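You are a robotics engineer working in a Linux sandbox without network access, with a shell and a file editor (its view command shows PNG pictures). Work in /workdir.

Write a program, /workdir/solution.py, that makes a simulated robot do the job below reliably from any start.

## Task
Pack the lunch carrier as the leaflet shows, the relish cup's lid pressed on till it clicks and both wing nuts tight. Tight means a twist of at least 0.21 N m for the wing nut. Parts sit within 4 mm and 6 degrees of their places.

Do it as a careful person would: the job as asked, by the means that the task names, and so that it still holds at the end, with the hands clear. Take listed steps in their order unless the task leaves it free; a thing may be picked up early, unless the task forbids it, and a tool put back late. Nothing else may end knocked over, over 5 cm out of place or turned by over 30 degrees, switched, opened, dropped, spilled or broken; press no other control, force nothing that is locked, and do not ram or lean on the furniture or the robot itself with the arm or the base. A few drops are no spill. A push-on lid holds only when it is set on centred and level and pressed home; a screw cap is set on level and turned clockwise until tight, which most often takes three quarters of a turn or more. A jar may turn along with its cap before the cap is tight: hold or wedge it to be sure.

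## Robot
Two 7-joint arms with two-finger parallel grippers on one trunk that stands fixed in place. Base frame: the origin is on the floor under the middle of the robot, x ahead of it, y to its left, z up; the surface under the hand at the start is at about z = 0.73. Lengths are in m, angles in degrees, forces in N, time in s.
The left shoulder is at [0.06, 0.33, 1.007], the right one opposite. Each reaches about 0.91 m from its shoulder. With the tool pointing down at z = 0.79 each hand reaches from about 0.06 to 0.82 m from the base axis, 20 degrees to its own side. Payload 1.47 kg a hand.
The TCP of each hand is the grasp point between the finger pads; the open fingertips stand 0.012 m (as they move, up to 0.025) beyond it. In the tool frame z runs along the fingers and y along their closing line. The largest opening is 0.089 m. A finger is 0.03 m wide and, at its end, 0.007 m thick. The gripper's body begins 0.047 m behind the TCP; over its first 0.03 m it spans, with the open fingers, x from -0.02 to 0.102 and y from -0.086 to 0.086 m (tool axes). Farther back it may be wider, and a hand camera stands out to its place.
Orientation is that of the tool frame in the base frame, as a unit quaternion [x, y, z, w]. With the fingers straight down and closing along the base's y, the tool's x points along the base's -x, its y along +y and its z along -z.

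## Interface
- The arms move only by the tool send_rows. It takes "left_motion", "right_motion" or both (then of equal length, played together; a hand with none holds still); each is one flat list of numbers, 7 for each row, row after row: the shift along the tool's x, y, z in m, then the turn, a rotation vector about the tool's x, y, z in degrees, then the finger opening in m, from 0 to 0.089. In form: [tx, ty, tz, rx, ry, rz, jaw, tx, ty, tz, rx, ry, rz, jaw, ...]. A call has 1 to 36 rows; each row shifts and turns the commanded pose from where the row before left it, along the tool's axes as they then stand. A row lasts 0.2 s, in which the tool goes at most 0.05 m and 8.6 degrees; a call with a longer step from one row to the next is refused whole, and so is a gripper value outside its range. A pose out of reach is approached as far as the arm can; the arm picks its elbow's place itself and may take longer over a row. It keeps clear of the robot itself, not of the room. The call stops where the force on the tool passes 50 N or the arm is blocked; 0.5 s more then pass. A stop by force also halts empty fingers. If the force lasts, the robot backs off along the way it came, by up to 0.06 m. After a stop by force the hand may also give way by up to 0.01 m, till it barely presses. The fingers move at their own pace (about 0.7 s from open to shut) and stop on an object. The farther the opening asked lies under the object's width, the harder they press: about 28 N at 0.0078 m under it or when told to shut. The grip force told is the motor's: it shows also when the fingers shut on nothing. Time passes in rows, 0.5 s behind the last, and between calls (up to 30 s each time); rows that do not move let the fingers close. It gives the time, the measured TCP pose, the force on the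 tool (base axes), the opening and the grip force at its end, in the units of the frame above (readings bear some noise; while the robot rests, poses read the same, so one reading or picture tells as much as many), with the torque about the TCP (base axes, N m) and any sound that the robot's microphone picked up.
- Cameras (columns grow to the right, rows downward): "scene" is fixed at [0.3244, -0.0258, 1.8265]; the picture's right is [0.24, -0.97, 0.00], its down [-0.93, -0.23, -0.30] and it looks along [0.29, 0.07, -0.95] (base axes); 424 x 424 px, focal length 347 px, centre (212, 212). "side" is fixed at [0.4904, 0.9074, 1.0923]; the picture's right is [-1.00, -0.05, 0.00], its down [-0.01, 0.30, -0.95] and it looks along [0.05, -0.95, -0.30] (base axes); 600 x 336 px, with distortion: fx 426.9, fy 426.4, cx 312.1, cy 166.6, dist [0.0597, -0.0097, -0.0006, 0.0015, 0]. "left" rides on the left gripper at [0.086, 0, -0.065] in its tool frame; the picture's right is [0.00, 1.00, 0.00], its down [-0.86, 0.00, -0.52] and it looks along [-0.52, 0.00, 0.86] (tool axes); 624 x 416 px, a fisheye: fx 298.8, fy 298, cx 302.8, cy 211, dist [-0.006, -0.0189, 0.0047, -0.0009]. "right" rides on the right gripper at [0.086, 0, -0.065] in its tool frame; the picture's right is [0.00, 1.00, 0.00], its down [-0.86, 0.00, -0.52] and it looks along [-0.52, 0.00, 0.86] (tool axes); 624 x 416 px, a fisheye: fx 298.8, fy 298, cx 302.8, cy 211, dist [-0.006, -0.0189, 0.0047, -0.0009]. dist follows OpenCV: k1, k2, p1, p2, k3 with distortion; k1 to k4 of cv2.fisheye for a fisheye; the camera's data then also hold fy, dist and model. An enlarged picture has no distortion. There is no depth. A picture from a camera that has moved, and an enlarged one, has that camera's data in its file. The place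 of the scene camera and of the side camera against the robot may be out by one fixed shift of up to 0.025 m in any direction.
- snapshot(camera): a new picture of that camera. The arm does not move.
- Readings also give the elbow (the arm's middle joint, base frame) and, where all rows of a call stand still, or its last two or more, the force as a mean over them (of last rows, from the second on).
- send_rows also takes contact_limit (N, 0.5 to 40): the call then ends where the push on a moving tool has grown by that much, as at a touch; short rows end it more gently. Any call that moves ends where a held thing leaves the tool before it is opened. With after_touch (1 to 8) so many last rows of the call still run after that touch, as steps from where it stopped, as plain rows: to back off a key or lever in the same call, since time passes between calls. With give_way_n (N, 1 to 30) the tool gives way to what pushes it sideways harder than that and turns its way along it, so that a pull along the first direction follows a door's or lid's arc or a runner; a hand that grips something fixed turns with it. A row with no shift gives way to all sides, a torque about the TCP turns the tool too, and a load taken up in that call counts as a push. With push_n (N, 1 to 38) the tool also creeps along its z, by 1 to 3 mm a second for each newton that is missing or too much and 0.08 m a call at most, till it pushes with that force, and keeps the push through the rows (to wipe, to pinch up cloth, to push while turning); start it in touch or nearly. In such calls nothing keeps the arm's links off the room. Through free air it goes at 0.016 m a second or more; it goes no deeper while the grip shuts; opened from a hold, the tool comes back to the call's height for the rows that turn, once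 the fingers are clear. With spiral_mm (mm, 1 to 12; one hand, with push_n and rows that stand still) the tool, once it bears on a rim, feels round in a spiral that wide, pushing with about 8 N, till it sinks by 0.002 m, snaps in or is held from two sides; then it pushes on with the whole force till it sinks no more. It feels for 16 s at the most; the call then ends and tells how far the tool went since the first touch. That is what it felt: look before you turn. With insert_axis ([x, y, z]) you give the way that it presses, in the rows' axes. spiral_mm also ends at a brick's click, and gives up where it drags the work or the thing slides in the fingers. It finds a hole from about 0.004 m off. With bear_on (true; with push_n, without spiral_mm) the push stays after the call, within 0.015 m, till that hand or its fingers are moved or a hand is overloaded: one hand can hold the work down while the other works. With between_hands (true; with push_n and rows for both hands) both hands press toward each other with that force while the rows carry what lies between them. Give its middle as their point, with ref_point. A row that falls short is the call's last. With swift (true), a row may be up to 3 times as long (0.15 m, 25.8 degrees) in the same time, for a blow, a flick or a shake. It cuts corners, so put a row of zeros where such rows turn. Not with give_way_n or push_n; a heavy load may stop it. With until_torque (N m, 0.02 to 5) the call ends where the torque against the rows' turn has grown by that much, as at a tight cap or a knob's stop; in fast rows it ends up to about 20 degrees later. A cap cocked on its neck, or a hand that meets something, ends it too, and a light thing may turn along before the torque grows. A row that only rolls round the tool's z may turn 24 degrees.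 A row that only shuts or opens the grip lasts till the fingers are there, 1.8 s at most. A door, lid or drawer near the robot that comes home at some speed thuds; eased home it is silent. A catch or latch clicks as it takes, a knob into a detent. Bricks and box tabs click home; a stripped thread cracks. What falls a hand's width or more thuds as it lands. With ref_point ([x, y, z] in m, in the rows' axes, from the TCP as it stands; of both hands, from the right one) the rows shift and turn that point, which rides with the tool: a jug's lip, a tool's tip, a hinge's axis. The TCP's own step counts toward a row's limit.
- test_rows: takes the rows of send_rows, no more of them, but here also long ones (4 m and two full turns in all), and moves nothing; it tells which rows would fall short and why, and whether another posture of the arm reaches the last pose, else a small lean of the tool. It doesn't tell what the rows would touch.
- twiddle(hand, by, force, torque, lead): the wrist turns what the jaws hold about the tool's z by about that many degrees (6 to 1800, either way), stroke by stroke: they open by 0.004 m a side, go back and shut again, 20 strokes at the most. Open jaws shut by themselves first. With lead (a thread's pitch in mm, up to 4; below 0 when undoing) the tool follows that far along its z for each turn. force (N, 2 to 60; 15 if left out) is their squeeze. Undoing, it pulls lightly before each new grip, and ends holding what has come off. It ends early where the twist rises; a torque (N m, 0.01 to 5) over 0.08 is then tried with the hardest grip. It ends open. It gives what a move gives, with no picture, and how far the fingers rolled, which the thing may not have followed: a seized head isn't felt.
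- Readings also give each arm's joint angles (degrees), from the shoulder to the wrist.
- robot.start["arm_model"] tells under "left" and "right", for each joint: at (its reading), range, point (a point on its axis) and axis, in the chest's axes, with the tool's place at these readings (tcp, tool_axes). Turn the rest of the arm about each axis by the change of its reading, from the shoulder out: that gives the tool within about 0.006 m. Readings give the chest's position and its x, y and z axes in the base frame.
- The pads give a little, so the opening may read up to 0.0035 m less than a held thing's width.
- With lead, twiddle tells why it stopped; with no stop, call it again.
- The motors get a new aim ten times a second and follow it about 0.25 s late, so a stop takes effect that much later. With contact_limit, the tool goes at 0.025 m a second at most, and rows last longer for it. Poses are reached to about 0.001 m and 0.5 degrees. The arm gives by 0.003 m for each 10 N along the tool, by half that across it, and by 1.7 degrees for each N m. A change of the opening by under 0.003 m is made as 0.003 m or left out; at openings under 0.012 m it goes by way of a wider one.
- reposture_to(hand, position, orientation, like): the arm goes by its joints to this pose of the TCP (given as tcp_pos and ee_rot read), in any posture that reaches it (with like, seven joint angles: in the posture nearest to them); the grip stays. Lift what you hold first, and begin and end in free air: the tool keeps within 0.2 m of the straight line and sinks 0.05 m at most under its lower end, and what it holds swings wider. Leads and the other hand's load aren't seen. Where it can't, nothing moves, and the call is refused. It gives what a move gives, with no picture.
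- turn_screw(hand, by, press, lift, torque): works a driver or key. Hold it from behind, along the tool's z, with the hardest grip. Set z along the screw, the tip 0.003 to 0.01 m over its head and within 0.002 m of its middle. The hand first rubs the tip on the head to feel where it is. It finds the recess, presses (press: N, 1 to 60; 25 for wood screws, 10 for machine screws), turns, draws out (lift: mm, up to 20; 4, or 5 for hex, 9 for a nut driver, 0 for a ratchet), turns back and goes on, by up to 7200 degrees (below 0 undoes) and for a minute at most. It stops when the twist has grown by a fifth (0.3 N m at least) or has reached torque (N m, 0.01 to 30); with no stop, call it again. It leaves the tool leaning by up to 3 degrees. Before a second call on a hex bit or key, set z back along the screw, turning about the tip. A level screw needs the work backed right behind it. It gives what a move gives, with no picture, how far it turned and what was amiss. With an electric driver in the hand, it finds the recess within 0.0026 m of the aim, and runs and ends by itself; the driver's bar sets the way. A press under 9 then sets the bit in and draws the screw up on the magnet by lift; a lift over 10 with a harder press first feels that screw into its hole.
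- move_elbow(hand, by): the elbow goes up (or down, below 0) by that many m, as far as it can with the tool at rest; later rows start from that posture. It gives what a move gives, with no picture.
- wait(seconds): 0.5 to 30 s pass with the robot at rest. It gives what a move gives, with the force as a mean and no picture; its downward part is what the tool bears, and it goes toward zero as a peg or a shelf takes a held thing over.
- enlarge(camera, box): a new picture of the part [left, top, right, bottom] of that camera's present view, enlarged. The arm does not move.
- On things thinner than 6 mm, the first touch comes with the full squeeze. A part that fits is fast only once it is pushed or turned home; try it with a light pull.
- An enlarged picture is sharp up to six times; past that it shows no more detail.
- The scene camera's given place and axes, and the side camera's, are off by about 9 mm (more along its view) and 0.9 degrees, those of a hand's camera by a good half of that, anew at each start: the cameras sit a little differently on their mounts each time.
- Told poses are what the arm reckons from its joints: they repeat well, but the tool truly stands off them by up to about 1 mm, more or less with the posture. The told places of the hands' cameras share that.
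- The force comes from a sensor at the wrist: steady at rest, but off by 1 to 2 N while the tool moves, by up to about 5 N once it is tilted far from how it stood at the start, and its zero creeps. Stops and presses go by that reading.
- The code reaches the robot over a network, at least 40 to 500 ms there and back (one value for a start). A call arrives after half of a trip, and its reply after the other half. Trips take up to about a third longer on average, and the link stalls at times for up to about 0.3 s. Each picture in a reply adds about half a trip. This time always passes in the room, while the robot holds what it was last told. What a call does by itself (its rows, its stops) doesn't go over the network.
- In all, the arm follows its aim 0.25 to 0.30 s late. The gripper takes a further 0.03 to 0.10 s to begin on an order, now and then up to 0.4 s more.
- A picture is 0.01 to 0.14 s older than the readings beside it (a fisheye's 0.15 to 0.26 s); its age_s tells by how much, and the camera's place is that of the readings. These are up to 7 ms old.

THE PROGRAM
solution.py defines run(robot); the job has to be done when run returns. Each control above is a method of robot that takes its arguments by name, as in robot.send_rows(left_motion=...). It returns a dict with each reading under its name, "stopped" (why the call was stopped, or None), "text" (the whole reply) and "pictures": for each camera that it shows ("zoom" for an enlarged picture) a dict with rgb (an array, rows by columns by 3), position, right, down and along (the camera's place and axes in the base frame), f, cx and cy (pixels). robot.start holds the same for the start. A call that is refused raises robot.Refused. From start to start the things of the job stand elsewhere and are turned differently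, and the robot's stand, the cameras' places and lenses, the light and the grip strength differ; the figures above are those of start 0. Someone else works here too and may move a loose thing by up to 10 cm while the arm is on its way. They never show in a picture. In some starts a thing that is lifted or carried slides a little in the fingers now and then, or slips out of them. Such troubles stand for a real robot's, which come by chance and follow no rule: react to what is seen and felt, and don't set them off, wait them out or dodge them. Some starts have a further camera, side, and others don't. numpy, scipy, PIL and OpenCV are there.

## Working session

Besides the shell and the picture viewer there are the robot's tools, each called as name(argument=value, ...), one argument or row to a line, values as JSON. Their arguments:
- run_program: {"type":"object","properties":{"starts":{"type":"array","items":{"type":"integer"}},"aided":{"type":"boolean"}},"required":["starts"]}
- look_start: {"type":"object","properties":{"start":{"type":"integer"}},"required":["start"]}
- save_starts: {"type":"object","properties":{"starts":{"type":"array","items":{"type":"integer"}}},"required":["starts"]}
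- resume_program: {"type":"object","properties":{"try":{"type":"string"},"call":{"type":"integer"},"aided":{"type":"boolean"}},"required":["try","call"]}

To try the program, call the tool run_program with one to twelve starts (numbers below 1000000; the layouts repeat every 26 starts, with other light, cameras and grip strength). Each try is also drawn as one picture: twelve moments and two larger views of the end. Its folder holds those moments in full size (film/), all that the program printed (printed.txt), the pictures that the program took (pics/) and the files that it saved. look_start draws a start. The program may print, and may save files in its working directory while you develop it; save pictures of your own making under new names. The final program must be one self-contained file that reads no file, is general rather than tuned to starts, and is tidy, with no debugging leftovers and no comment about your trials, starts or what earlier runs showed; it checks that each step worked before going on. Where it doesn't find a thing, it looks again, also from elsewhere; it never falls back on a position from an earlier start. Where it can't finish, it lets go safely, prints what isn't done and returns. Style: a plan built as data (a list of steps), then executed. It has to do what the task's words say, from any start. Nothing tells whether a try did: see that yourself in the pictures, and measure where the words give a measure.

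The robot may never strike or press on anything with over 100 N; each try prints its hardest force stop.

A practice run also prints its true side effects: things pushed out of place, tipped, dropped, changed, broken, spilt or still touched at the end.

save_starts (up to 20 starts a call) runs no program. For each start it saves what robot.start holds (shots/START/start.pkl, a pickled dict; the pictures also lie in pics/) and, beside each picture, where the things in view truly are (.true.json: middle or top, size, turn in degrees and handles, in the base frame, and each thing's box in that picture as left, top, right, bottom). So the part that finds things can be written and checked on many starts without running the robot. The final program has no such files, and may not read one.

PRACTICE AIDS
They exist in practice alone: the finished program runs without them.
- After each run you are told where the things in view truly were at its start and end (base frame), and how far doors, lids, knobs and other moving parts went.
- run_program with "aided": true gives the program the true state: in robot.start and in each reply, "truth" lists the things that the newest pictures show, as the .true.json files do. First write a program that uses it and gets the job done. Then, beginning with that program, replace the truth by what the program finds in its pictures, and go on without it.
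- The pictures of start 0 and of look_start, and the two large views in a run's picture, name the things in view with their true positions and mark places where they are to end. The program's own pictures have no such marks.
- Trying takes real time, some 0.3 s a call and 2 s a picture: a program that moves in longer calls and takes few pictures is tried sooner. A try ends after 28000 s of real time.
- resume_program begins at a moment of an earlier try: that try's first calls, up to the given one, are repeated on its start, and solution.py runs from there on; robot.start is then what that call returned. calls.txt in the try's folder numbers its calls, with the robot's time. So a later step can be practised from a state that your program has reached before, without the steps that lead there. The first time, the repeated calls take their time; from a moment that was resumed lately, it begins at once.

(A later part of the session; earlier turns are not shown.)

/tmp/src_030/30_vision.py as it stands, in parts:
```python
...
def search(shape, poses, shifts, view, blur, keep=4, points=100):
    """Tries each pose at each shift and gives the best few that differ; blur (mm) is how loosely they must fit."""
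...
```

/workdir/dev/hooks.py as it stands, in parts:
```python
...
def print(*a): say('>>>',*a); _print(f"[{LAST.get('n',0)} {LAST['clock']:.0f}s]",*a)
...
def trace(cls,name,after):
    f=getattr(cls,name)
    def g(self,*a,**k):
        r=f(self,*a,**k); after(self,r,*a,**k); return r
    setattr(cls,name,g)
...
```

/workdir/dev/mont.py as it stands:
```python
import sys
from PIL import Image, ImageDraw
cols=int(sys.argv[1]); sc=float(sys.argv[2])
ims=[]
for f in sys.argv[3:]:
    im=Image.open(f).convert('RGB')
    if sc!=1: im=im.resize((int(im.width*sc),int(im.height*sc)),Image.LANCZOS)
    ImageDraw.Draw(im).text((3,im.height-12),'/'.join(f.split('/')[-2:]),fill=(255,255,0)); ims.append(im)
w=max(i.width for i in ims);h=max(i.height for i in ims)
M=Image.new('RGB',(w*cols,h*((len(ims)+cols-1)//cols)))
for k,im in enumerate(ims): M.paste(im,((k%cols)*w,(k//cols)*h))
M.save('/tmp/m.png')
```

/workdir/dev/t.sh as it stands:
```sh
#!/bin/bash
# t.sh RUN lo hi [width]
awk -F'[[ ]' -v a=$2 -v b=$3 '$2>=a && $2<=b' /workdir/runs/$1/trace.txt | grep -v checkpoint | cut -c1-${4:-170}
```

View /workdir/runs/030_start117/film.png

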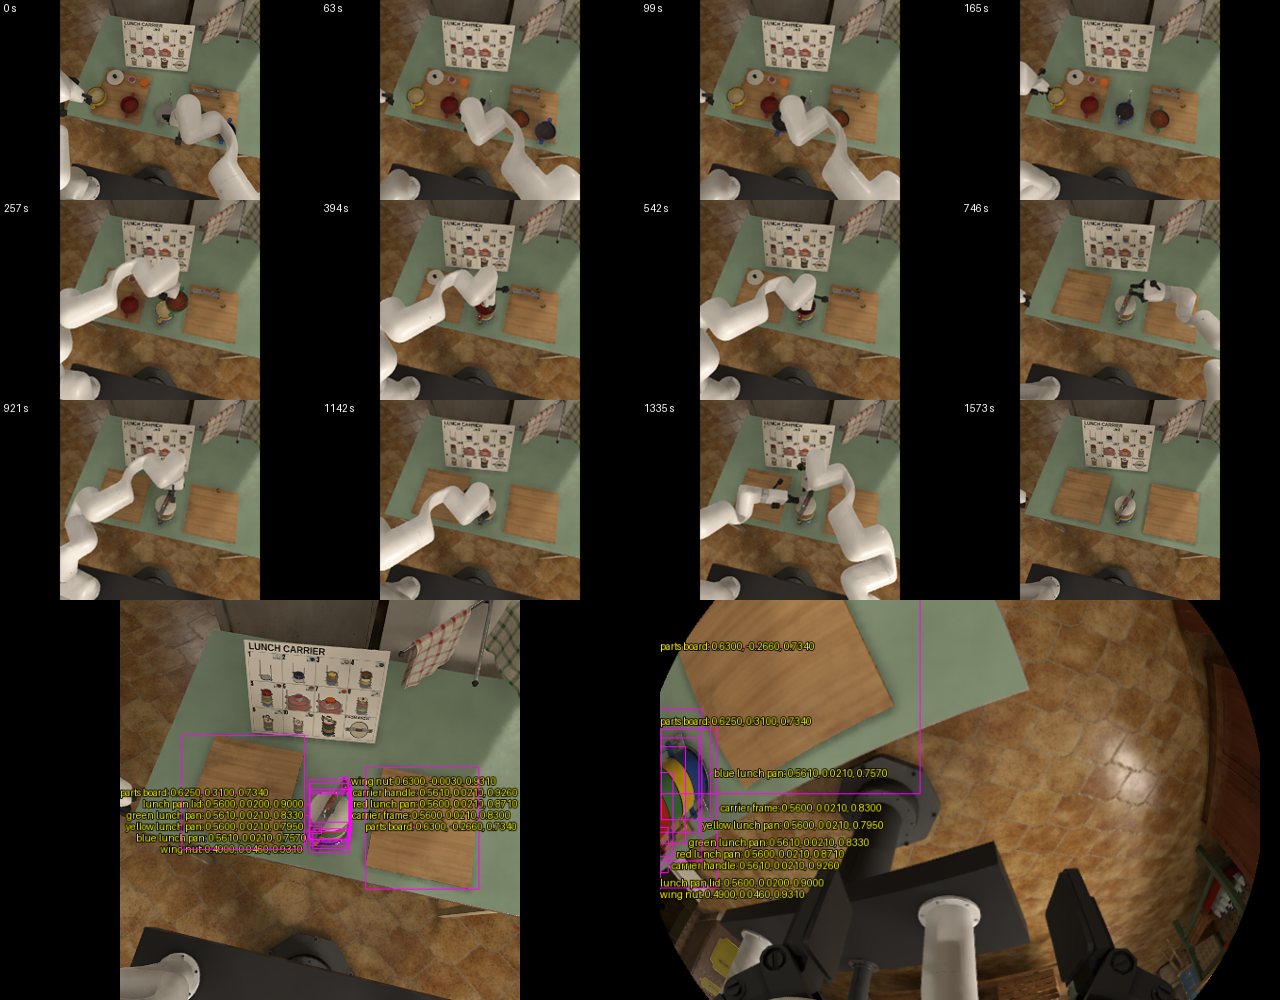

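```bash
cd /workdir && cat > dev/tq.py <<'E'
import sys,re,glob
for run in sys.argv[1:]:
    print('=====',run)
    cur=None; out=[]
    for l in open(f'runs/{run}/trace.txt'):
        if '####' in l:
            if out: print(cur,' '.join(out))
            cur=l.split('####')[1].strip()[:28]; out=[]; n=0
        m=re.search(r'rolled (\d+) (\w+) .* M \[(.*?)\]',l)
        if m:
            tz=float(m.group(3).split()[2])
            if int(m.group(1))<=4: out.append(f'{tz*100:.0f}')
            else: out.append('T' if m.group(2)=='True' else 'F')
        m=re.search(r'sight (\w+) wing nut \[(.*?)\]',l)
        if m and ('tight' in cur): out.append('z'+m.group(2).split()[2])
        m=re.search(r'sight handle \[(.*?)\]',l)
        if m and float(m.group(1).split()[2])>800: out.append('z'+m.group(1).split()[2])
    if out: print(cur,' '.join(out))
E
python dev/tq.py 030_start1{06,07,08,09,10,12,13,14,15,16,17}
```

```text
===== 030_start106
thread the handle on the rod z884.5
spin the first wing nut down T T T T T T T T T T T T F
spin the second wing nut dow T T T T T T T T T T T F
tighten the first wing nut z919.5 z919.2 41 41 44 48 50 66 58 65 69
tighten the second wing nut z919.3 z919.3 7 9 9 9 9 9 12 9 11 12 14 19 19 18 15 15 18 14 21 20 23 21 22 25 31 24 28 28 34 35 33 42 39 42 46 47 55 z919.1 z919.2 54
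make sure that the first win 69
===== 030_start107
thread the handle on the rod z883.9
spin the first wing nut down T T T T T T T T T T T T F
spin the second wing nut dow T T T T T T T T T T T F
tighten the first wing nut z919.4 z919.3 30 35 36 42 47 46 57 57 63
tighten the second wing nut z918.7 z918.7 15 14 16 21 19 19 20 21 23 24 26 28 31 30 37 39 40 42 47 52 55 58 66
make sure that the first win 66
===== 030_start108
thread the handle on the rod z884.8
spin the first wing nut down T T T T T T T T T T T T F
spin the second wing nut dow T T T T T T T T T T T T F
tighten the first wing nut z919.4 z919.5 14 15 18 19 25 26 29 33 39 42 46 48 54
tighten the second wing nut z919.4 z919.2 16 19 19 21 25 25 27 29 36 39 41 44 47 48 57
make sure that the first win 55 58
===== 030_start109
thread the handle on the rod z886.
thread the handle on the rod z886.2 z886.3 z884.5
spin the first wing nut down T T T T T T T T T T T T F
spin the second wing nut dow T T T T T T T T T T T F
tighten the first wing nut z919.8 z919.8 24 22 33 33 39 40 46 46
tighten the second wing nut z919.1 z919.4 4 5 5 6 7 7 9 11 10 8 10 12 15 12 10 14 16 15 16 21 21 21 29 26 30 31 34 39 38 44 46 53 55
make sure that the first win 67
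===== 030_start110
thread the handle on the rod z884.5
spin the first wing nut down T T T T T T T T T T T T F
spin the second wing nut dow T T T T T T T T T F
tighten the first wing nut z917.9 z918. 27 33 40 46 48
tighten the second wing nut z920.4 z920.4 4 6 7 7 10 7 7 7 8 6 8 8 8 10 8 13 11 12 12 10 9 8 7 7 6 5 4 3 4 4 4 6 6 5 5 5 5 7 6 7 6 8 4 7 3 5 6 5 6 7 8 8 7 6 6 8 8 7 7 8 8 10 8 8 9 9 9 8 z919.3 z919.4 7 9 9 9 9 10 11 11 12 13 14 13 14 13 14 14 20 19 19 22 23 22 25 27 23 28 24 25 28 27 25 28 27 28 30 32 31 36 30 30 35 33 30 32 31 z918.7 z918.7 30 32 40 70
make sure that the first win 68
===== 030_start112
thread the handle on the rod z885.
spin the first wing nut down T T T T T T T T T T T T F
spin the second wing nut dow T T T T T T T T T T T F
tighten the first wing nut z918.9 z919.1 42 44 41 45 54
tighten the second wing nut z917.9 z917.9 13 12 13 16 20 22 21 24 25 28 29 33 36 35 39 48 47 48 56
make sure that the first win 65
===== 030_start113
thread the handle on the rod z884.6
spin the first wing nut down T T T T T T T T T T T T F
spin the second wing nut dow T T T T T T T T T T T F
tighten the first wing nut z919.7 z919.8 31 32 34 39 50 48 53 57
tighten the second wing nut z915.8 z916.1 19 17 6 18 17 23 23 29 29 33 36 37 37 38 46 49 53 62 60 63
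make sure that the first win 63
===== 030_start114
thread the handle on the rod z884.
spin the first wing nut down T T T T T T T T T T T T F
spin the second wing nut dow T T T T T T T T T T T T F
tighten the first wing nut z918.6 z919. 39 41 49 50 55
tighten the second wing nut z918.6 z918.9 13 16 15 14 17 17 16 19 22 22 31 34 33 34 37 40 42 46 51
make sure that the first win 65
===== 030_start115
thread the handle on the rod z884.8
spin the first wing nut down T T T T T T T T T T T T F
spin the second wing nut dow T T T T T T T T T T T F
tighten the first wing nut z919.7 z919.9 19 20 23 26 33 33 38 46 49 51 59 65
tighten the second wing nut z918.4 z918.8 19 20 23 21 22 24 28 31 34 35 38 45 44 51 51
make sure that the first win 65
===== 030_start116
thread the handle on the rod z884.5
spin the first wing nut down T T T T T T T T T T T T F
spin the second wing nut dow T T T T T T T T T T T F
tighten the first wing nut z918. z917.9 49 57
tighten the second wing nut z919.7 z919.7 9 9 11 11 11 12 14 14 13 15 15 12 15 19 16 19 17 20 18 17 17 20 20 24 21 25 22 22 22 21 21 22 21 24 23 23 23 24 23 25 26 26 26 29 z919.1 z919.2 27 28 26 28 32 33 35 54
make sure that the first win 59
===== 030_start117
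thread the handle on the rod z885.2
spin the first wing nut down T T T T T T T T F
spin the second wing nut dow T T T T T T T T F
tighten the first wing nut z920.1 z920.1 16 21 24 36 40 45 55 60
tighten the second wing nut z919.8 z919.6 16 22 29 36 44 50 53 61 62
make sure that the first win 62
```

```bash
cd /workdir && ls runs/030_start117 | grep -v "^v0\|^ck_" ; ls runs/030_start117/film; for r in 106 107 108 109 110 112 113 114 115 116 117; do echo == $r; grep "sight pan lid\|sight red pan\|sight handle\|feel False load" runs/030_start$r/trace.txt | awk '{print}' | grep -v " 73[0-9]\.[0-9 ]*\]\| 74[0-9]\.[0-9 ]*\]" | grep "88[0-9]\.[0-9 ]*\]" | cut -c1-120; done
```

```text
calls.txt
film
film.png
log.txt
pics
printed.txt
solution.py
trace.txt
views.pkl
00_0s.png
01_63s.png
02_99s.png
03_165s.png
04_257s.png
05_394s.png
06_542s.png
07_746s.png
08_921s.png
09_1142s.png
10_1335s.png
11_1573s.png
== 106
[349 636s] feel False load [542.6 105.  886.7] y-100.1 t0.2 F [ 0.  -0.2  0.2]
[353 641s] sight pan lid [542.3 105.1 886.6] y-100.1 t0.1 q0.89
[396 715s] feel False load [543.  106.9 885. ] y84.2 t0.4 F [ 0.1 -0.7 -1.1]
[401 721s] sight handle [543.2 107.9 884.5] y84.3 t0.6 q0.71
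== 107
[351 698s] feel False load [536.  -14.1 887.1] y-120.1 t0.2 F [ 0.1 -0.1  0.7]
[356 704s] sight pan lid [536.  -14.8 886.7] y-120.1 t0.3 q0.92
[402 793s] feel False load [534.9 -14.3 884.7] y108.3 t0.1 F [0.  0.1 0.7]
[407 800s] sight handle [534.5 -14.1 883.9] y108.5 t0.3 q0.80
== 108
[369 609s] feel False load [550.7 -76.7 886.7] y40.3 t0.2 F [-0.4 -0.8  0.8]
[373 613s] sight pan lid [550.7 -76.9 886.7] y40.2 t0.3 q0.94
[418 684s] feel False load [551.2 -75.1 885.1] y75.5 t0.1 F [-0.6  0.2  0.4]
[423 689s] sight handle [551.2 -74.8 884.8] y75.6 t0.5 q0.77
== 109
[643 964s] feel False load [589.6 -82.1 886.8] y40.4 t0.2 F [-0.6  0.4  1. ]
[648 969s] sight pan lid [589.3 -82.6 886.5] y40.4 t0.1 q0.91
[693 1034s] feel False load [589.4 -81.7 886. ] y89.1 t0.4 F [0.3 0.  0.5]
[698 1040s] feel False load [590.3 -83.4 884.9] y88.8 t0.4 F [ 3.  -0.5  0.3]
[702 1044s] sight handle [586.5 -81.1 886. ] y88.7 t1.7 q0.57
[733 1120s] sight handle [590.7 -82.  886.2] y88.6 t4.8 q0.73
[737 1124s] sight handle [590.5 -81.6 886.3] y88.7 t4.7 q0.81
[764 1165s] feel False load [589.6 -82.8 885.5] y-91.0 t0.2 F [0.6 0.  0.3]
[769 1169s] sight handle [589.3 -81.8 884.5] y-91.0 t0.6 q0.74
== 110
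[452 692s] feel False load [593.6  14.1 887.4] y-99.9 t0.6 F [ 0.1  0.4 -0.6]
[457 697s] sight pan lid [594.5  14.2 887.7] y-99.9 t1.7 q0.94
[508 771s] feel False load [591.5  13.2 885.4] y-83.9 t0.2 F [-0.3 -0.1 -0.5]
[513 776s] sight handle [591.1  13.9 884.5] y-83.9 t1.6 q0.76
== 112
[352 532s] feel False load [582.  -47.8 888.6] y-80.1 t0.2 F [-0.2  0.1  0.2]
[357 540s] feel False load [581.9 -47.4 888.8] y-79.6 t0.2 F [ 0.4  0.1 -0.2]
[361 545s] feel False load [582.1 -47.5 888.7] y-80.2 t0.1 F [ 0.1 -0.3 -0.1]
[365 551s] feel False load [582.9 -46.8 889.4] y-80.2 t0.1 F [ 0.  -0.3  0.9]
[368 556s] feel False load [581.2 -46.9 885.5] y-79.6 t0.2 F [0.3 0.1 0.2]
[373 561s] sight pan lid [581.6 -46.9 885.7] y-79.6 t0.3 q0.93
[427 636s] feel False load [578.8 -45.7 884.8] y81.7 t0.3 F [ 0.7  0.4 -1.2]
[431 639s] sight handle [579.  -44.8 885. ] y82.4 t0.7 q0.70
== 113
[400 743s] feel False load [580.7   7.8 884.3] y-40.1 t0.3 F [0.1 0.4 0.5]
[405 749s] sight pan lid [580.1   7.1 884.1] y-40.1 t0.2 q0.93
[459 842s] feel False load [579.6   9.6 884.6] y104.1 t0.4 F [-0.1  0.2  0. ]
[464 848s] sight handle [580.   10.  884.6] y104.4 t0.5 q0.78
== 114
[350 624s] feel False load [593.6 -98.  886.3] y39.9 t0.1 F [-0.1 -0.1  0.3]
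[354 628s] sight pan lid [593.9 -97.5 886.4] y39.9 t0.1 q0.94
[399 708s] feel False load [593.4 -96.7 884.3] y89.7 t0.7 F [0.  0.1 0.1]
[403 712s] sight handle [592.7 -96.5 884. ] y89.8 t0.4 q0.71
== 115
[369 629s] feel False load [547.4 -26.4 886. ] y-140.3 t0.1 F [-0.1  0.1  0.6]
[374 635s] sight pan lid [547.3 -26.3 886.2] y-140.3 t0.1 q0.95
[418 713s] feel False load [549.1 -25.5 885.1] y175.1 t0.5 F [-0.3 -0.8  0.6]
[423 719s] sight handle [548.2 -25.  884.8] y175.0 t0.2 q0.80
== 116
[366 549s] feel False load [547.4 -45.8 886.3] y39.8 t0.2 F [ 0.2 -0.4  0.6]
[371 553s] sight pan lid [547.6 -45.6 886.1] y39.8 t0.1 q0.92
[415 618s] feel False load [547.1 -44.6 884.5] y8.4 t0.1 F [ 0.   0.2 -0.5]
[419 622s] sight handle [547.5 -44.3 884.5] y8.2 t0.3 q0.79
== 117
[369 595s] feel False load [562.   19.6 886.4] y-100.1 t0.2 F [-0.7  0.   0.5]
[373 599s] sight pan lid [562.4  19.6 886.3] y-100.1 t0.2 q0.93
[416 671s] feel False load [562.   18.8 885.3] y-10.9 t0.1 F [ 0.5 -0.5 -0.3]
[421 676s] sight handle [561.8  19.  885.2] y-10.9 t0.2 q0.77
```

```bash
cd /workdir && cat dev/vs.py; ls runs/030_start117/v0* | sed 's/.*v0//;s/.jpg//' | tr '\n' ' '; python dev/mont.py 3 0.8 runs/030_start117/v0{421,598,622,627,631,945}.jpg
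```

```text
import sys,glob,subprocess
run=sys.argv[1]; lo,hi=int(sys.argv[2]),int(sys.argv[3]); cols=sys.argv[4] if len(sys.argv)>4 else '4'; sc=sys.argv[5] if len(sys.argv)>5 else '0.75'
fs=[f for f in sorted(glob.glob(f'/workdir/runs/{run}/v[0-9]*.jpg')) if lo<=int(f[-8:-4])<=hi]
print([f[-8:-4] for f in fs]); subprocess.run(['python','/workdir/dev/mont.py',cols,sc]+fs)
005 009 015 019 023 024 028 032 037 041 048 052 056 060 067 074 080 084 089 093 100 104 108 120 126 130 134 139 143 149 153 157 169 175 179 183 188 192 198 202 206 216 222 228 232 239 244 248 249 263 268 272 277 283 287 288 295 298 304 308 311 312 321 326 341 346 350 357 361 364 365 373 379 383 387 391 397 401 405 415 421 426 427 428 433 437 444 450 455 458 469 476 488 499 513 528 543 557 570 584 597 598 604 608 615 622 627 631 644 652 667 682 697 710 723 737 755 773 789 790 796 808 844 845 852 865 909 910 916 927 944 945 
```

View /tmp/m.png

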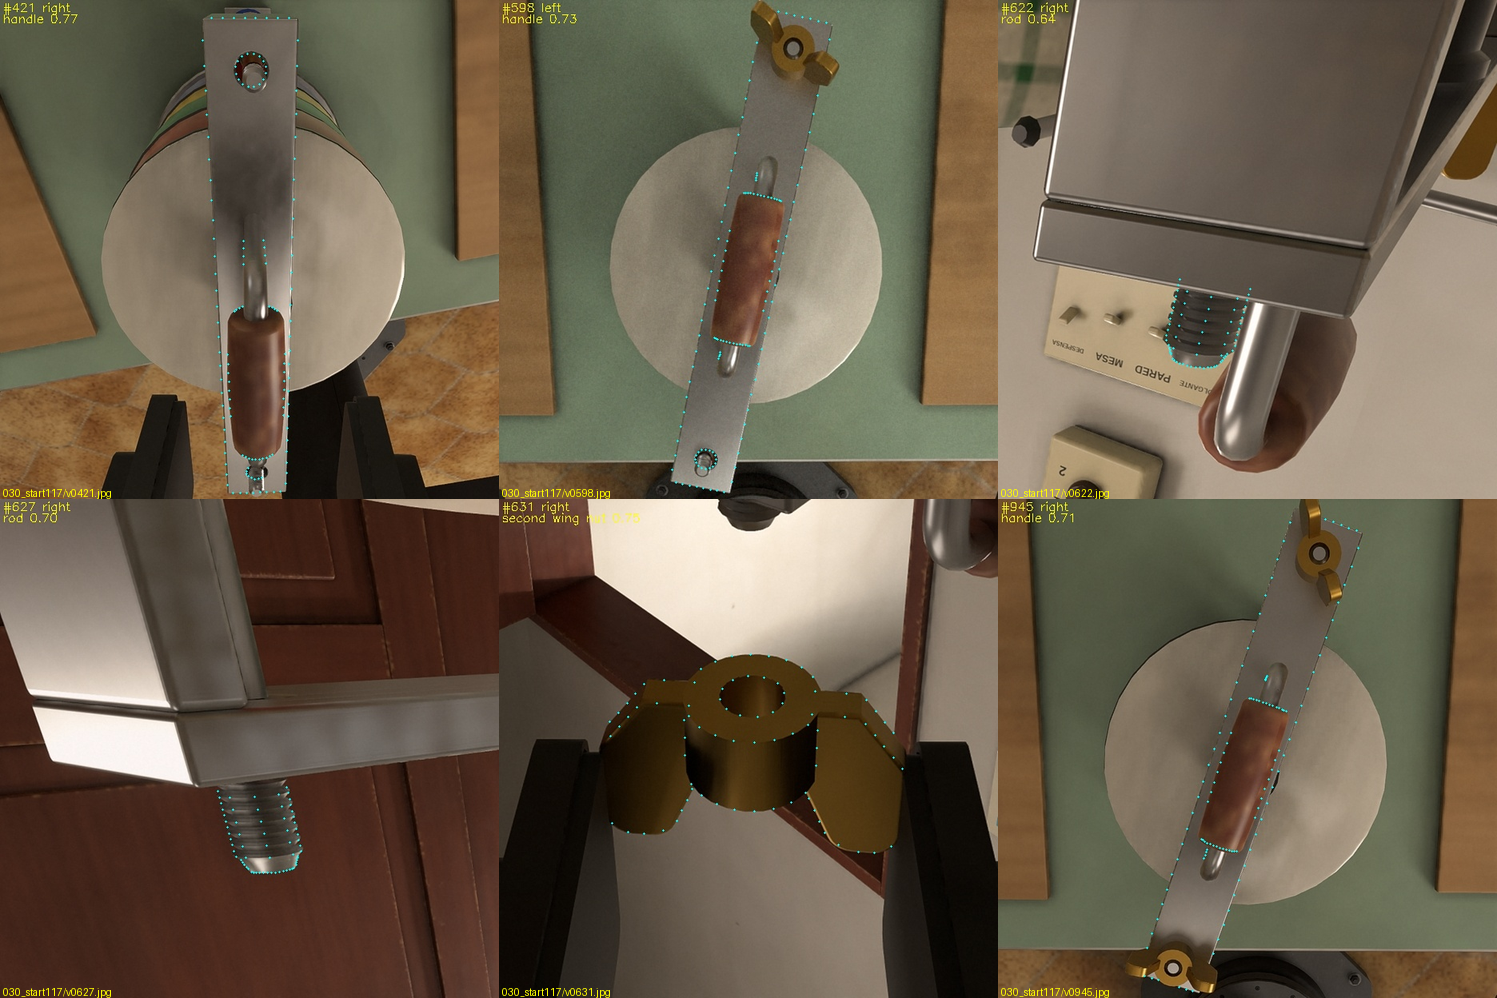

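```bash
cd /workdir && dev/t.sh 030_start115 70 135 170; echo; dev/t.sh 030_start110 110 200 170; echo; dev/t.sh 030_start109 30 135 170
```

```text
[74 145s] rod [620.8 -32.6 929.8] was [621.1 -32.  930.4] elev 78 q0.80
[78 151s] rod [473.4 -19.3 929.2] was [473.7 -18.9 930.4] elev 78 q0.84
[78 151s] frame [547.3 -26.  730.4] y174.9 t0.0 miss 0.08
[78 151s] == yellow pan left grip [ 0.  54.  53.1] y-0.0 t180.0 at [560.9 329.5 738.5] y0.1 t0.8
[82 158s] sight yellow pan [560.3 329.1 738.4] y0.1 t0.4 q0.91
[82 158s] == yellow pan left grip [ 0.  54.  53.1] y-0.0 t180.0 at [560.3 329.1 738.4] y0.1 t0.4
[86 163s] sight yellow pan [559.7 329.1 738.3] y0.1 t0.1 q0.93
[88 167s] feel True tool [559.2 382.9 790.8] y-0.0 t179.6 F [ 0.2 -0.2  0.5]
[93 173s] hold vs plan [ 0.2  1.  -0.4  0.4 -0.2 -0.1] q0.88 jaw 5.6 26.6
[97 182s] rod [620.8 -32.6 929.9] was [621.  -32.6 930.4] elev 81 q0.80
[101 187s] hold vs plan [ 0.5  1.9 -6.8  1.6 -0.1 -1.2] q0.91 jaw 5.6 27.5
[102 190s] feel True load [547.8 -26.1 913.5] y-5.1 t0.3 F [ 0.1  0.5 -2.1]
[104 193s] lined [0.3 0.2 0.2] asked [0. 0. 0.]
[105 196s] feel False load [548.1 -26.5 896.6] y-5.2 t0.4 F [ 0.1  0.6 -1.9]
[105 196s] >>> Could not thread the yellow pan on the rods: the yellow pan does not go over the rods.
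[105 196s] #### thread the yellow pan on the rods
[108 202s] feel True load [548.1 -26.1 952.5] y-5.1 t0.0 F [-0.3  0.4 -1.9]
[111 205s] hold vs plan [ 0.7  1.5 -6.5  1.3 -0.4 -1.1] q0.91 jaw 5.6 27.1
[115 210s] rod [621.2 -32.6 929.8] was [621.  -32.6 930.4] elev 81 q0.75
[119 216s] rod [473.6 -19.4 929.3] was [473.6 -19.4 930.4] elev 81 q0.86
[119 216s] frame [547.6 -26.  730.4] y174.9 t0.0 miss 0.07
[123 221s] hold vs plan [  1.2   3.6 -11.8   4.1  -0.1  -3.3] q0.92 jaw 5.6 26.8
[124 225s] feel True load [547.7 -26.  913.3] y-5.2 t0.2 F [-0.3  0.1 -2. ]
[129 232s] lined [ 0.3 -0.4 -0.6] asked [ 0.6 -0.1  0.1]
[130 236s] feel True load [548.1 -26.8 889.3] y-5.2 t0.2 F [-0.3 -0.1 -2.3]
[133 239s] rod [621.1 -32.4 929.4] was [621.3 -32.6 930.4] elev 54 q0.75
[134 246s] feel False load [548.  -26.9 774.1] y-4.7 t0.1 F [-0.2  0.3 -1.2]

[115 196s] sight yellow pan [509.8 429.7 738.5] y136.9 t0.4 q0.92
[115 196s] == yellow pan left grip [ -0.  -54.   53.1] y-0.0 t180.0 at [509.8 429.7 738.5] y136.9 t0.4
[119 199s] sight yellow pan [510.  429.2 738.8] y136.8 t0.4 q0.95
[121 203s] feel True tool [547.  469.  792.5] y136.7 t179.7 F [0.2 0.4 0.2]
[126 207s] hold vs plan [ 0.1 -1.1 -0.8 -0.6 -0.  -0.8] q0.90 jaw 5.5 27.5
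[131 221s] rod [599.9 -60.7 930.8] was [599.9 -60.7 930.6] elev 80 q0.85
[135 224s] hold vs plan [ 0.1 -1.2 -1.2 -0.8 -0.  -0.8] q0.88 jaw 5.5 27.2
[136 227s] feel True load [589.9  13.3 915.1] y-82.3 t0.1 F [ 0.   0.1 -2.3]
[144 237s] lined [ 0.2 -0.4  0.2] asked [ 0.2 -0.7 -0.8]
[145 239s] feel False load [590.9  12.5 902.9] y-82.6 t0.1 F [ 0.9 -0.3 -1.9]
[145 239s] >>> Could not thread the yellow pan on the rods: the yellow pan does not go over the rods.
[145 239s] #### thread the yellow pan on the rods
[148 244s] feel True load [590.7  12.3 952.2] y-82.7 t0.1 F [ 0.1  0.4 -2.4]
[150 245s] hold vs plan [-1.2 -1.4 -6.1 -1.   0.6 -3.1] q0.91 jaw 5.3 27.2
[154 249s] rod [599.1 -60.8 930.9] was [599.9 -60.7 930.6] elev 81 q0.85
[158 253s] rod [580.6  85.8 930.1] was [580.4  86.  930.6] elev 81 q0.72
[158 253s] frame [589.9  12.5 730.6] y97.2 t0.0 miss 0.15
[162 257s] hold vs plan [-1.2 -1.7 -6.4 -1.3  0.5 -3.1] q0.90 jaw 5.3 26.8
[163 260s] feel True load [589.7  12.4 913.3] y-82.9 t0.2 F [ 0.   0.1 -2.3]
[166 264s] lined [-0.3  0.5  0. ] asked [0. 0. 0.]
[167 268s] feel True load [589.7  12.4 890.2] y-83.0 t0.2 F [ 0.1  0.1 -2.3]
[169 269s] rod [598.9 -60.6 930.9] was [599.1 -60.9 930.6] elev 59 q0.75
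[170 275s] feel False load [589.8  11.3 781.9] y-83.0 t0.0 F [ 0.1  0.  -1.9]
[172 278s] lined [ 0.2  0.3 -0.1] asked [0. 0. 0.]
[173 280s] feel False load [589.3  12.  781.9] y-83.0 t0.1 F [ 0.1  0.4 -1.7]
[185 294s] lined [ 0.1  0.  -0.2] asked [-0.8 -0.8  0.1]
[186 296s] feel False load [589.2  12.5 782. ] y-82.6 t0.3 F [ 0.5  0.2 -1.8]
[187 297s] stop: stopped in row 5 (left hand): the held thing left the tool; the commanded pose is now the measured one
[187 297s] >>> Could not thread the yellow pan on the rods: the left arm was stopped: stopped in row 5 (left hand): the held thing left the tool; the commanded pose is no
[187 297s] #### look over the table and find the frame
[193 307s] survey l (0.62, 0.29) yellow pan:0.49 green pan:0.39 red pan:0.75 handle:0.43 pan lid:0.97 relish cup:0.93 relish cup lid:0.90 known 6
[199 322s] survey r (0.62, 0.29) yellow pan:0.55 green pan:0.73 handle:0.59 known 8

[31 63s] rod [ 589.8 -154.   931.5] was [ 592.  -153.2  929.7] elev 81 q0.76
[31 63s] frame [589.9 -80.3 729.7] y89.9 t0.0 miss 0.05
[31 63s] == blue pan right grip [ -0.  -54.   53.1] y-0.0 t180.0 at [ 562.2 -439.4  736.8] y1.0 t2.7
[36 72s] sight blue pan [ 561.5 -439.4  739.5] y-0.5 t1.0 q0.92
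[36 72s] == blue pan right grip [ -0.  -54.   53.1] y-0.0 t180.0 at [ 561.5 -439.4  739.5] y-0.5 t1.0
[40 76s] sight blue pan [ 560.7 -439.9  739.9] y-0.5 t0.6 q0.92
[42 79s] feel True tool [ 560.  -495.1  792.6] y-0.6 t179.6 F [ 0.1 -0.2  0.3]
[47 84s] hold vs plan [ 0.1 -0.9 -0.3 -0.4 -0.1 -0.7] q0.89 jaw 5.6 27.1
[51 92s] rod [590.   -6.  930.9] was [590.   -6.3 929.7] elev 84 q0.76
[55 97s] rod [ 589.9 -153.9  930.9] was [ 589.8 -154.3  929.7] elev 84 q0.77
[55 97s] frame [589.9 -80.1 729.7] y89.9 t0.0 miss 0.07
[59 102s] hold vs plan [ 0.1 -1.1 -0.4 -0.7 -0.1 -0.7] q0.91 jaw 5.6 27.0
[60 104s] feel True load [589.9 -80.2 912.6] y90.1 t0.3 F [ 0.   0.  -2.7]
[63 108s] lined [-0.5 -0.2  0.9] asked [0. 0. 0.]
[64 112s] feel True load [590.5 -80.5 890.5] y90.1 t0.3 F [ 0.2 -0.3 -2.4]
[66 113s] rod [590.1  -5.8 931.5] was [590.   -6.1 929.7] elev 53 q0.74
[68 123s] feel False load [590.9 -79.3 739.3] y89.8 t0.4 F [ 0.4  0.7 -1.4]
[73 129s] lined [-0.1 -0.2 -0.1] asked [0.3 0.1 0.1]
[74 130s] feel False load [589.4 -80.7 739.8] y89.9 t0.4 F [ 0.1 -0.1 -2. ]
[76 133s] lined [ 0.1  0.  -0.2] asked [0. 0. 0.]
[77 134s] feel False load [590.1 -80.3 739.1] y89.9 t0.3 F [-0.1  0.  -2.1]
[79 137s] lined [0.2 0.3 0.3] asked [0. 0. 0.]
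[80 139s] feel False load [591.3 -79.1 739.1] y89.9 t0.3 F [ 0.1  0.  -2.3]
[83 142s] lined [-0.3 -0.2  0.3] asked [0. 0. 0.]
[84 144s] feel False load [588.6 -80.5 739.4] y89.9 t0.1 F [ 0.  -0.1 -2.2]
[88 149s] lined [-0.6 -0.1  0.2] asked [-0.4 -0.3 -0.2]
[89 150s] feel False load [589.3 -79.2 739.5] y89.9 t0.0 F [ 0.2 -0.1 -2.2]
[98 161s] lined [-0.3 -0.2 -0.2] asked [-0.2  0.7  0.1]
[99 163s] feel False load [590.4 -80.4 739.2] y89.9 t0.0 F [ 0.  -0.1 -2.3]
[104 169s] lined [ 0.  -0.1  0.1] asked [0.4 0.2 0.1]
[104 169s] >>> Could not thread the blue pan on the rods: the blue pan does not go down to its seat.
[104 169s] #### thread the blue pan on the rods
[106 180s] feel True load [590.4 -78.6 952.9] y89.9 t0.3 F [ 0.1 -0.1 -2.5]
[108 182s] hold vs plan [-0.6 -1.2 -1.8 -0.9 -0.6 -3.5] q0.92 jaw 5.1 26.9
[112 185s] rod [592.6  -7.7 930.7] was [590.   -6.1 929.7] elev 82 q0.71
[116 190s] rod [ 586.9 -155.4  931.4] was [ 589.9 -154.1  929.7] elev 82 q0.74
[116 190s] frame [589.7 -81.7 729.7] y87.8 t0.0 miss 0.04
[120 194s] hold vs plan [-0.6 -1.3 -1.9 -0.9 -0.6 -3.5] q0.93 jaw 5.1 26.9
[121 197s] feel True load [590.2 -81.4 913.5] y87.9 t0.3 F [-0.1 -0.2 -2.1]
[132 210s] lined [-0.4 -0.  -0.5] asked [-0.8 -0.9 -0.7]
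[133 214s] feel True load [588.7 -82.3 889.8] y87.9 t0.3 F [-0.2 -0.1 -2.1]
[135 215s] rod [592.1  -7.3 931.4] was [592.6  -7.8 929.7] elev 55 q0.77
```

```bash
cd /workdir && dev/t.sh 030_start109 135 150 150; echo ...; dev/t.sh 030_start109 290 440 150 | grep -v lined;  echo ...; dev/t.sh 030_start109 570 770 150 | grep -v "lined\|checkp"
```

```text
[135 215s] rod [592.1  -7.3 931.4] was [592.6  -7.8 929.7] elev 55 q0.77
[137 225s] feel False load [588.2 -83.2 738. ] y87.9 t0.2 F [ 0.1  0.  -1.4]
[142 230s] sight blue pan [588.5 -82.9 738. ] y87.9 t0.6 q0.80
[142 230s] #### thread the yellow pan on the rods
[146 238s] survey r (0.62, 0.29)  known 8
...
[293 461s] sight red pan [546.2 130.9 740. ] y176.5 t0.5 q0.90
[295 464s] feel True tool [542.2  77.9 793. ] y-3.3 t179.3 F [-0.1  0.1  0.6]
[299 468s] hold vs plan [-0.2  0.8 -0.3  0.   0.  -0.2] q0.88 jaw 5.6 27.2
[303 476s] rod [590.5  -8.2 931.6] was [590.6  -8.6 929.7] elev 83 q0.84
[307 480s] rod [ 586.9 -156.2  930.9] was [ 587.1 -156.5  929.7] elev 84 q0.81
[307 480s] frame [588.7 -82.4 729.7] y88.6 t0.0 miss 0.02
[311 485s] hold vs plan [-0.2  1.  -0.2  0.3  0.  -0.2] q0.89 jaw 5.6 26.9
[312 488s] feel True load [588.2 -82.3 912.1] y-91.3 t0.5 F [ 0.   0.2 -0.8]
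[315 493s] feel False load [587.8 -82.7 902.4] y-91.5 t0.4 F [-0.1  0.   0.9]
[315 493s] >>> Could not thread the red pan on the rods: the red pan does not go over the rods.
[315 493s] #### thread the red pan on the rods
[317 497s] feel True load [587.7 -82.9 952.8] y-91.5 t0.2 F [-0.1  0.1 -0.6]
[319 498s] hold vs plan [-1.   0.8 -2.5  0.1  0.1  2. ] q0.88 jaw 5.1 26.9
[323 502s] rod [590.5  -8.2 931. ] was [590.5  -8.4 929.7] elev 84 q0.85
[327 506s] rod [ 586.9 -156.3  930.9] was [ 586.9 -156.4  929.7] elev 83 q0.82
[327 506s] frame [588.7 -82.4 729.7] y88.6 t0.0 miss 0.06
[331 511s] hold vs plan [-1.   0.9 -2.7  0.3  0.2  2. ] q0.88 jaw 5.1 27.2
[332 514s] feel True load [588.4 -82.8 912.7] y-91.0 t0.3 F [ 0.1  0.4 -0.5]
[338 524s] feel True load [588.8 -82.4 889.9] y-91.5 t0.3 F [ 0.   0.3 -0.5]
[340 525s] rod [590.8  -8.3 931.5] was [590.5  -8.4 929.7] elev 53 q0.78
[341 528s] feel False load [589.7 -82.4 852.1] y-91.5 t0.1 F [0.1 0.1 0.5]
[347 536s] feel False load [589.3 -82.5 851.9] y-91.4 t0.4 F [-0.4  0.   0.6]
[351 541s] feel False load [588.4 -82.1 852.3] y-91.4 t0.2 F [0.  0.1 0.5]
[364 558s] feel False load [590.3 -82.1 851.8] y-91.4 t0.2 F [-0.9 -0.1  0.7]
[367 562s] feel False load [588.3 -82.1 851.8] y-91.4 t0.3 F [0.  0.1 0.4]
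[376 573s] feel False load [589.5 -81.4 852.1] y-91.4 t0.1 F [-0.2  0.   0.6]
[387 587s] feel False load [589.6 -82.6 852.4] y-91.4 t0.5 F [-0.4  0.   0.8]
[393 594s] >>> Could not thread the red pan on the rods: the red pan does not go down to its seat.
[393 594s] #### look over the table and find the frame
[394 600s] feel True load [589.1 -82.2 952.5] y-91.4 t0.3 F [-0.1  0.1 -1. ]
[399 608s] hold vs plan [-1.1  0.9 -3.   0.3  0.4  2. ] q0.87 jaw 5.1 26.7
[401 613s] feel False load [546.5 130.1 739.8] y176.5 t0.6 F [-0.1  0.2  0.6]
[409 627s] survey l (0.62, 0.29) red pan:0.78 handle:0.33 pan lid:0.97 relish cup:0.88 relish cup lid:0.84 known 8
[415 640s] survey r (0.62, 0.29) handle:0.69 known 9
[419 646s] follow green pan [589.7 -82.1 813. ] y88.9 t0.2 q0.73 frame [591.  -82.7 729.7] y88.9 t0.0
[420 646s] follow green pan [589.5 -82.1 813.9] y89.0 t0.6 q0.76 frame [590.8 -82.7 729.7] y89.0 t0.0
[420 646s] #### thread the red pan on the rods
[420 646s] == red pan right grip [ 0.  54.  53.1] y-0.0 t180.0 at [545.7 130.  738.2] y177.3 t1.2
[424 654s] rod [590.2  -8.5 931.8] was [592.   -8.7 929.7] elev 82 q0.85
[428 658s] rod [ 588.  -156.7  931. ] was [ 589.6 -156.7  929.7] elev 82 q0.74
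[428 658s] frame [589.  -82.8 729.7] y89.2 t0.0 miss 0.07
[428 658s] == red pan right grip [ 0.  54.  53.1] y-0.0 t180.0 at [545.7 130.  738.2] y177.3 t1.2
[433 667s] sight red pan [545.3 129.9 739.9] y176.8 t0.5 q0.88
[433 667s] == red pan right grip [ 0.  54.  53.1] y-0.0 t180.0 at [545.3 129.9 739.9] y176.8 t0.5
[437 671s] sight red pan [545.8 129.8 740.2] y176.8 t0.2 q0.90
[439 674s] feel True tool [542.5  76.6 793.5] y176.7 t179.3 F [0.  0.4 0.3]
...
[571 857s] SOUND ['heard: snap'] []
[571 857s] bearing r [590.5 -82.9 911. ] y-0.4 t179.4 lag [  3.2  -1.4 -12.5] F [-0.6 -0.4 16.1] M [-0.02  0.17 -0.02] jaw 0.0 21.9
[574 860s] sight relish cup lid [588.3 -83.3 874.4] y-0.1 t0.2 q0.94
[574 860s] #### set the pan lid on the red pan
[574 860s] == pan lid left grip [-1.7 -2.9 37.3] y60.0 t172.0 at [726.8 275.2 739. ] y0.0 t0.6
[581 874s] sight pan lid [726.4 275.5 737.3] y0.0 t0.1 q0.93
[581 874s] == pan lid left grip [-1.7 -2.9 37.3] y60.0 t172.0 at [726.4 275.5 737.3] y0.0 t0.1
[585 878s] sight pan lid [726.4 275.3 737.5] y0.0 t0.1 q0.91
[587 882s] feel True tool [725.4 273.5 773.9] y60.2 t172.3 F [-0.5  0.5  0.8]
[592 886s] hold vs plan [-0.6 -0.9  0.9  0.2 -0.1 -0.2] q0.88 jaw 24.3 23.2
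[593 890s] SOUND ['heard: thud'] []
[593 890s] stop: stopped in row 12 (left hand): the held thing left the tool; the commanded pose is now the measured one
[593 890s] >>> Could not set the pan lid on the red pan: the left arm was stopped: stopped in row 12 (left hand): the held thing left the tool; the co
[593 890s] #### look over the table and find the frame
[599 898s] survey l (0.62, 0.29) handle:0.33 pan lid:0.97 known 8
[605 908s] survey r (0.62, 0.29) handle:0.67 known 9
[609 914s] follow red pan [590.7 -81.5 851. ] y89.1 t0.1 q0.77 frame [591.  -81.8 729.7] y89.1 t0.0
[610 914s] follow red pan [590.9 -81.6 852. ] y89.1 t0.5 q0.79 frame [591.2 -82.  729.7] y89.1 t0.0
[610 914s] #### set the pan lid on the red pan
[610 914s] == pan lid left grip [-0.6  3.3 37.3] y-80.0 t172.0 at [714.2 232.5 738.3] y0.0 t1.7
[617 930s] sight pan lid [714.  231.9 737.6] y0.0 t0.1 q0.96
[617 930s] == pan lid left grip [-0.6  3.3 37.3] y-80.0 t172.0 at [714.  231.9 737.6] y0.0 t0.1
[621 935s] sight pan lid [714.1 232.2 737.6] y0.0 t0.1 q0.94
[623 938s] feel True tool [714.4 235.4 774.8] y-79.7 t172.1 F [-0.7  0.8  1. ]
[627 942s] hold vs plan [ 0.   0.2 -0.4 -0.1 -0.1 -0.3] q0.89 jaw 24.8 24.2
[631 949s] sight red pan [589.2 -82.4 850.4] y89.0 t0.3 q0.74
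[635 952s] hold vs plan [ 0.1  0.2 -0.4 -0.1  0.1 -0.3] q0.88 jaw 24.8 24.2
[636 952s] sight red pan [589.2 -82.  851. ] y89.2 t0.6 q0.71
[643 964s] feel False load [589.6 -82.1 886.8] y40.4 t0.2 F [-0.6  0.4  1. ]
[648 969s] sight pan lid [589.3 -82.6 886.5] y40.4 t0.1 q0.91
[648 969s] #### thread the handle on the rods
[648 969s] == handle right grip [ 0.  -0.  76.5] y-0.0 t180.0 at [ 736.5 -309.4  738.3] y89.7 t0.4
[654 982s] rod [590.4  -8.5 931.6] was [592.4  -8.  929.7] elev 81 q0.81
[658 987s] rod [ 587.8 -156.5  931.4] was [ 590.1 -156.   929.7] elev 81 q0.82
[658 987s] frame [589.1 -82.8 729.7] y89.0 t0.0 miss 0.01
[658 987s] == handle right grip [ 0.  -0.  76.5] y-0.0 t180.0 at [ 736.5 -309.4  738.3] y89.7 t0.4
[662 992s] sight handle [ 734.6 -309.   737.9] y89.6 t0.5 q0.86
[662 992s] == handle right grip [ 0.  -0.  76.5] y-0.0 t180.0 at [ 734.6 -309.   737.9] y89.6 t0.5
[666 996s] sight handle [ 734.8 -309.4  738.1] y89.6 t0.6 q0.83
[668 1000s] feel True tool [ 735.8 -308.8  815.3] y90.1 t179.4 F [0.6 0.  0.5]
[673 1004s] hold vs plan [-1.4  0.  -0.7  0.2  0.   0.2] q0.82 jaw 15.2 24.0
[677 1012s] rod [590.7  -8.6 930.3] was [590.4  -8.8 929.7] elev 73 q0.72
[681 1015s] hold vs plan [-1.4  1.5 -0.7  1.3  0.  -0.4] q0.87 jaw 15.2 24.7
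[682 1019s] feel True load [588.6 -83.5 910.5] y89.0 t0.3 F [ 0.3  0.1 -0.4]
[690 1031s] feel True load [589.4 -82.1 886.7] y89.2 t0.1 F [ 0.4  0.3 -0.4]
[692 1032s] rod [590.2  -8.6 931.5] was [590.4  -8.8 929.7] elev 87 q0.72
[693 1034s] feel False load [589.4 -81.7 886. ] y89.1 t0.4 F [0.3 0.  0.5]
[698 1040s] feel False load [590.3 -83.4 884.9] y88.8 t0.4 F [ 3.  -0.5  0.3]
[702 1044s] sight handle [586.5 -81.1 886. ] y88.7 t1.7 q0.57
[702 1044s] >>> Could not thread the handle on the rods: the handle does not sit as it should.
[702 1044s] #### look over the table and find the frame
[709 1055s] survey l (0.62, 0.29) handle:0.48 known 8
[716 1079s] survey r (0.62, 0.29) handle:0.49 known 8
[721 1098s] #### thread the handle on the rods
[721 1098s] == handle right grip [-0.   0.  76.5] y180.0 t180.0 at [591.  -81.2 886.4] y88.9 t4.9
[725 1106s] rod [590.   -8.5 931.3] was [590.4  -8.8 929.7] elev 82 q0.82
[729 1110s] rod [ 587.8 -156.7  931.2] was [ 587.7 -156.8  929.7] elev 82 q0.82
[729 1110s] frame [588.9 -82.8 729.7] y89.2 t0.0 miss 0.09
[729 1110s] == handle right grip [-0.   0.  76.5] y180.0 t180.0 at [591.  -81.2 886.4] y88.9 t4.9
[733 1120s] sight handle [590.7 -82.  886.2] y88.6 t4.8 q0.73
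[733 1120s] == handle right grip [-0.   0.  76.5] y180.0 t180.0 at [590.7 -82.  886.2] y88.6 t4.8
[737 1124s] sight handle [590.5 -81.6 886.3] y88.7 t4.7 q0.81
[739 1128s] feel True tool [584.1 -80.6 961.6] y-91.2 t175.4 F [0.4 0.1 0.5]
[744 1133s] hold vs plan [ 0.2 -1.4  0.8 -1.1 -0.3 -0.2] q0.86 jaw 14.7 22.6
[749 1144s] rod [590.3  -8.4 930. ] was [590.   -8.8 929.7] elev 73 q0.75
[753 1148s] hold vs plan [-0.3 -1.7  1.  -1.4 -0.2 -0.2] q0.87 jaw 15.2 23.4
[754 1151s] feel True load [588.4 -83.2 908.3] y-90.9 t0.5 F [ 0.6  0.1 -0.3]
[761 1162s] feel True load [589.3 -82.9 886.3] y-91.0 t0.3 F [0.6 0.1 0.2]
[763 1163s] rod [590.2  -8.7 931. ] was [590.   -8.8 929.7] elev 88 q0.81
[764 1165s] feel False load [589.6 -82.8 885.5] y-91.0 t0.2 F [0.6 0.  0.3]
[769 1169s] sight handle [589.3 -81.8 884.5] y-91.0 t0.6 q0.74
[769 1169s] #### set the first wing nut on a rod
```

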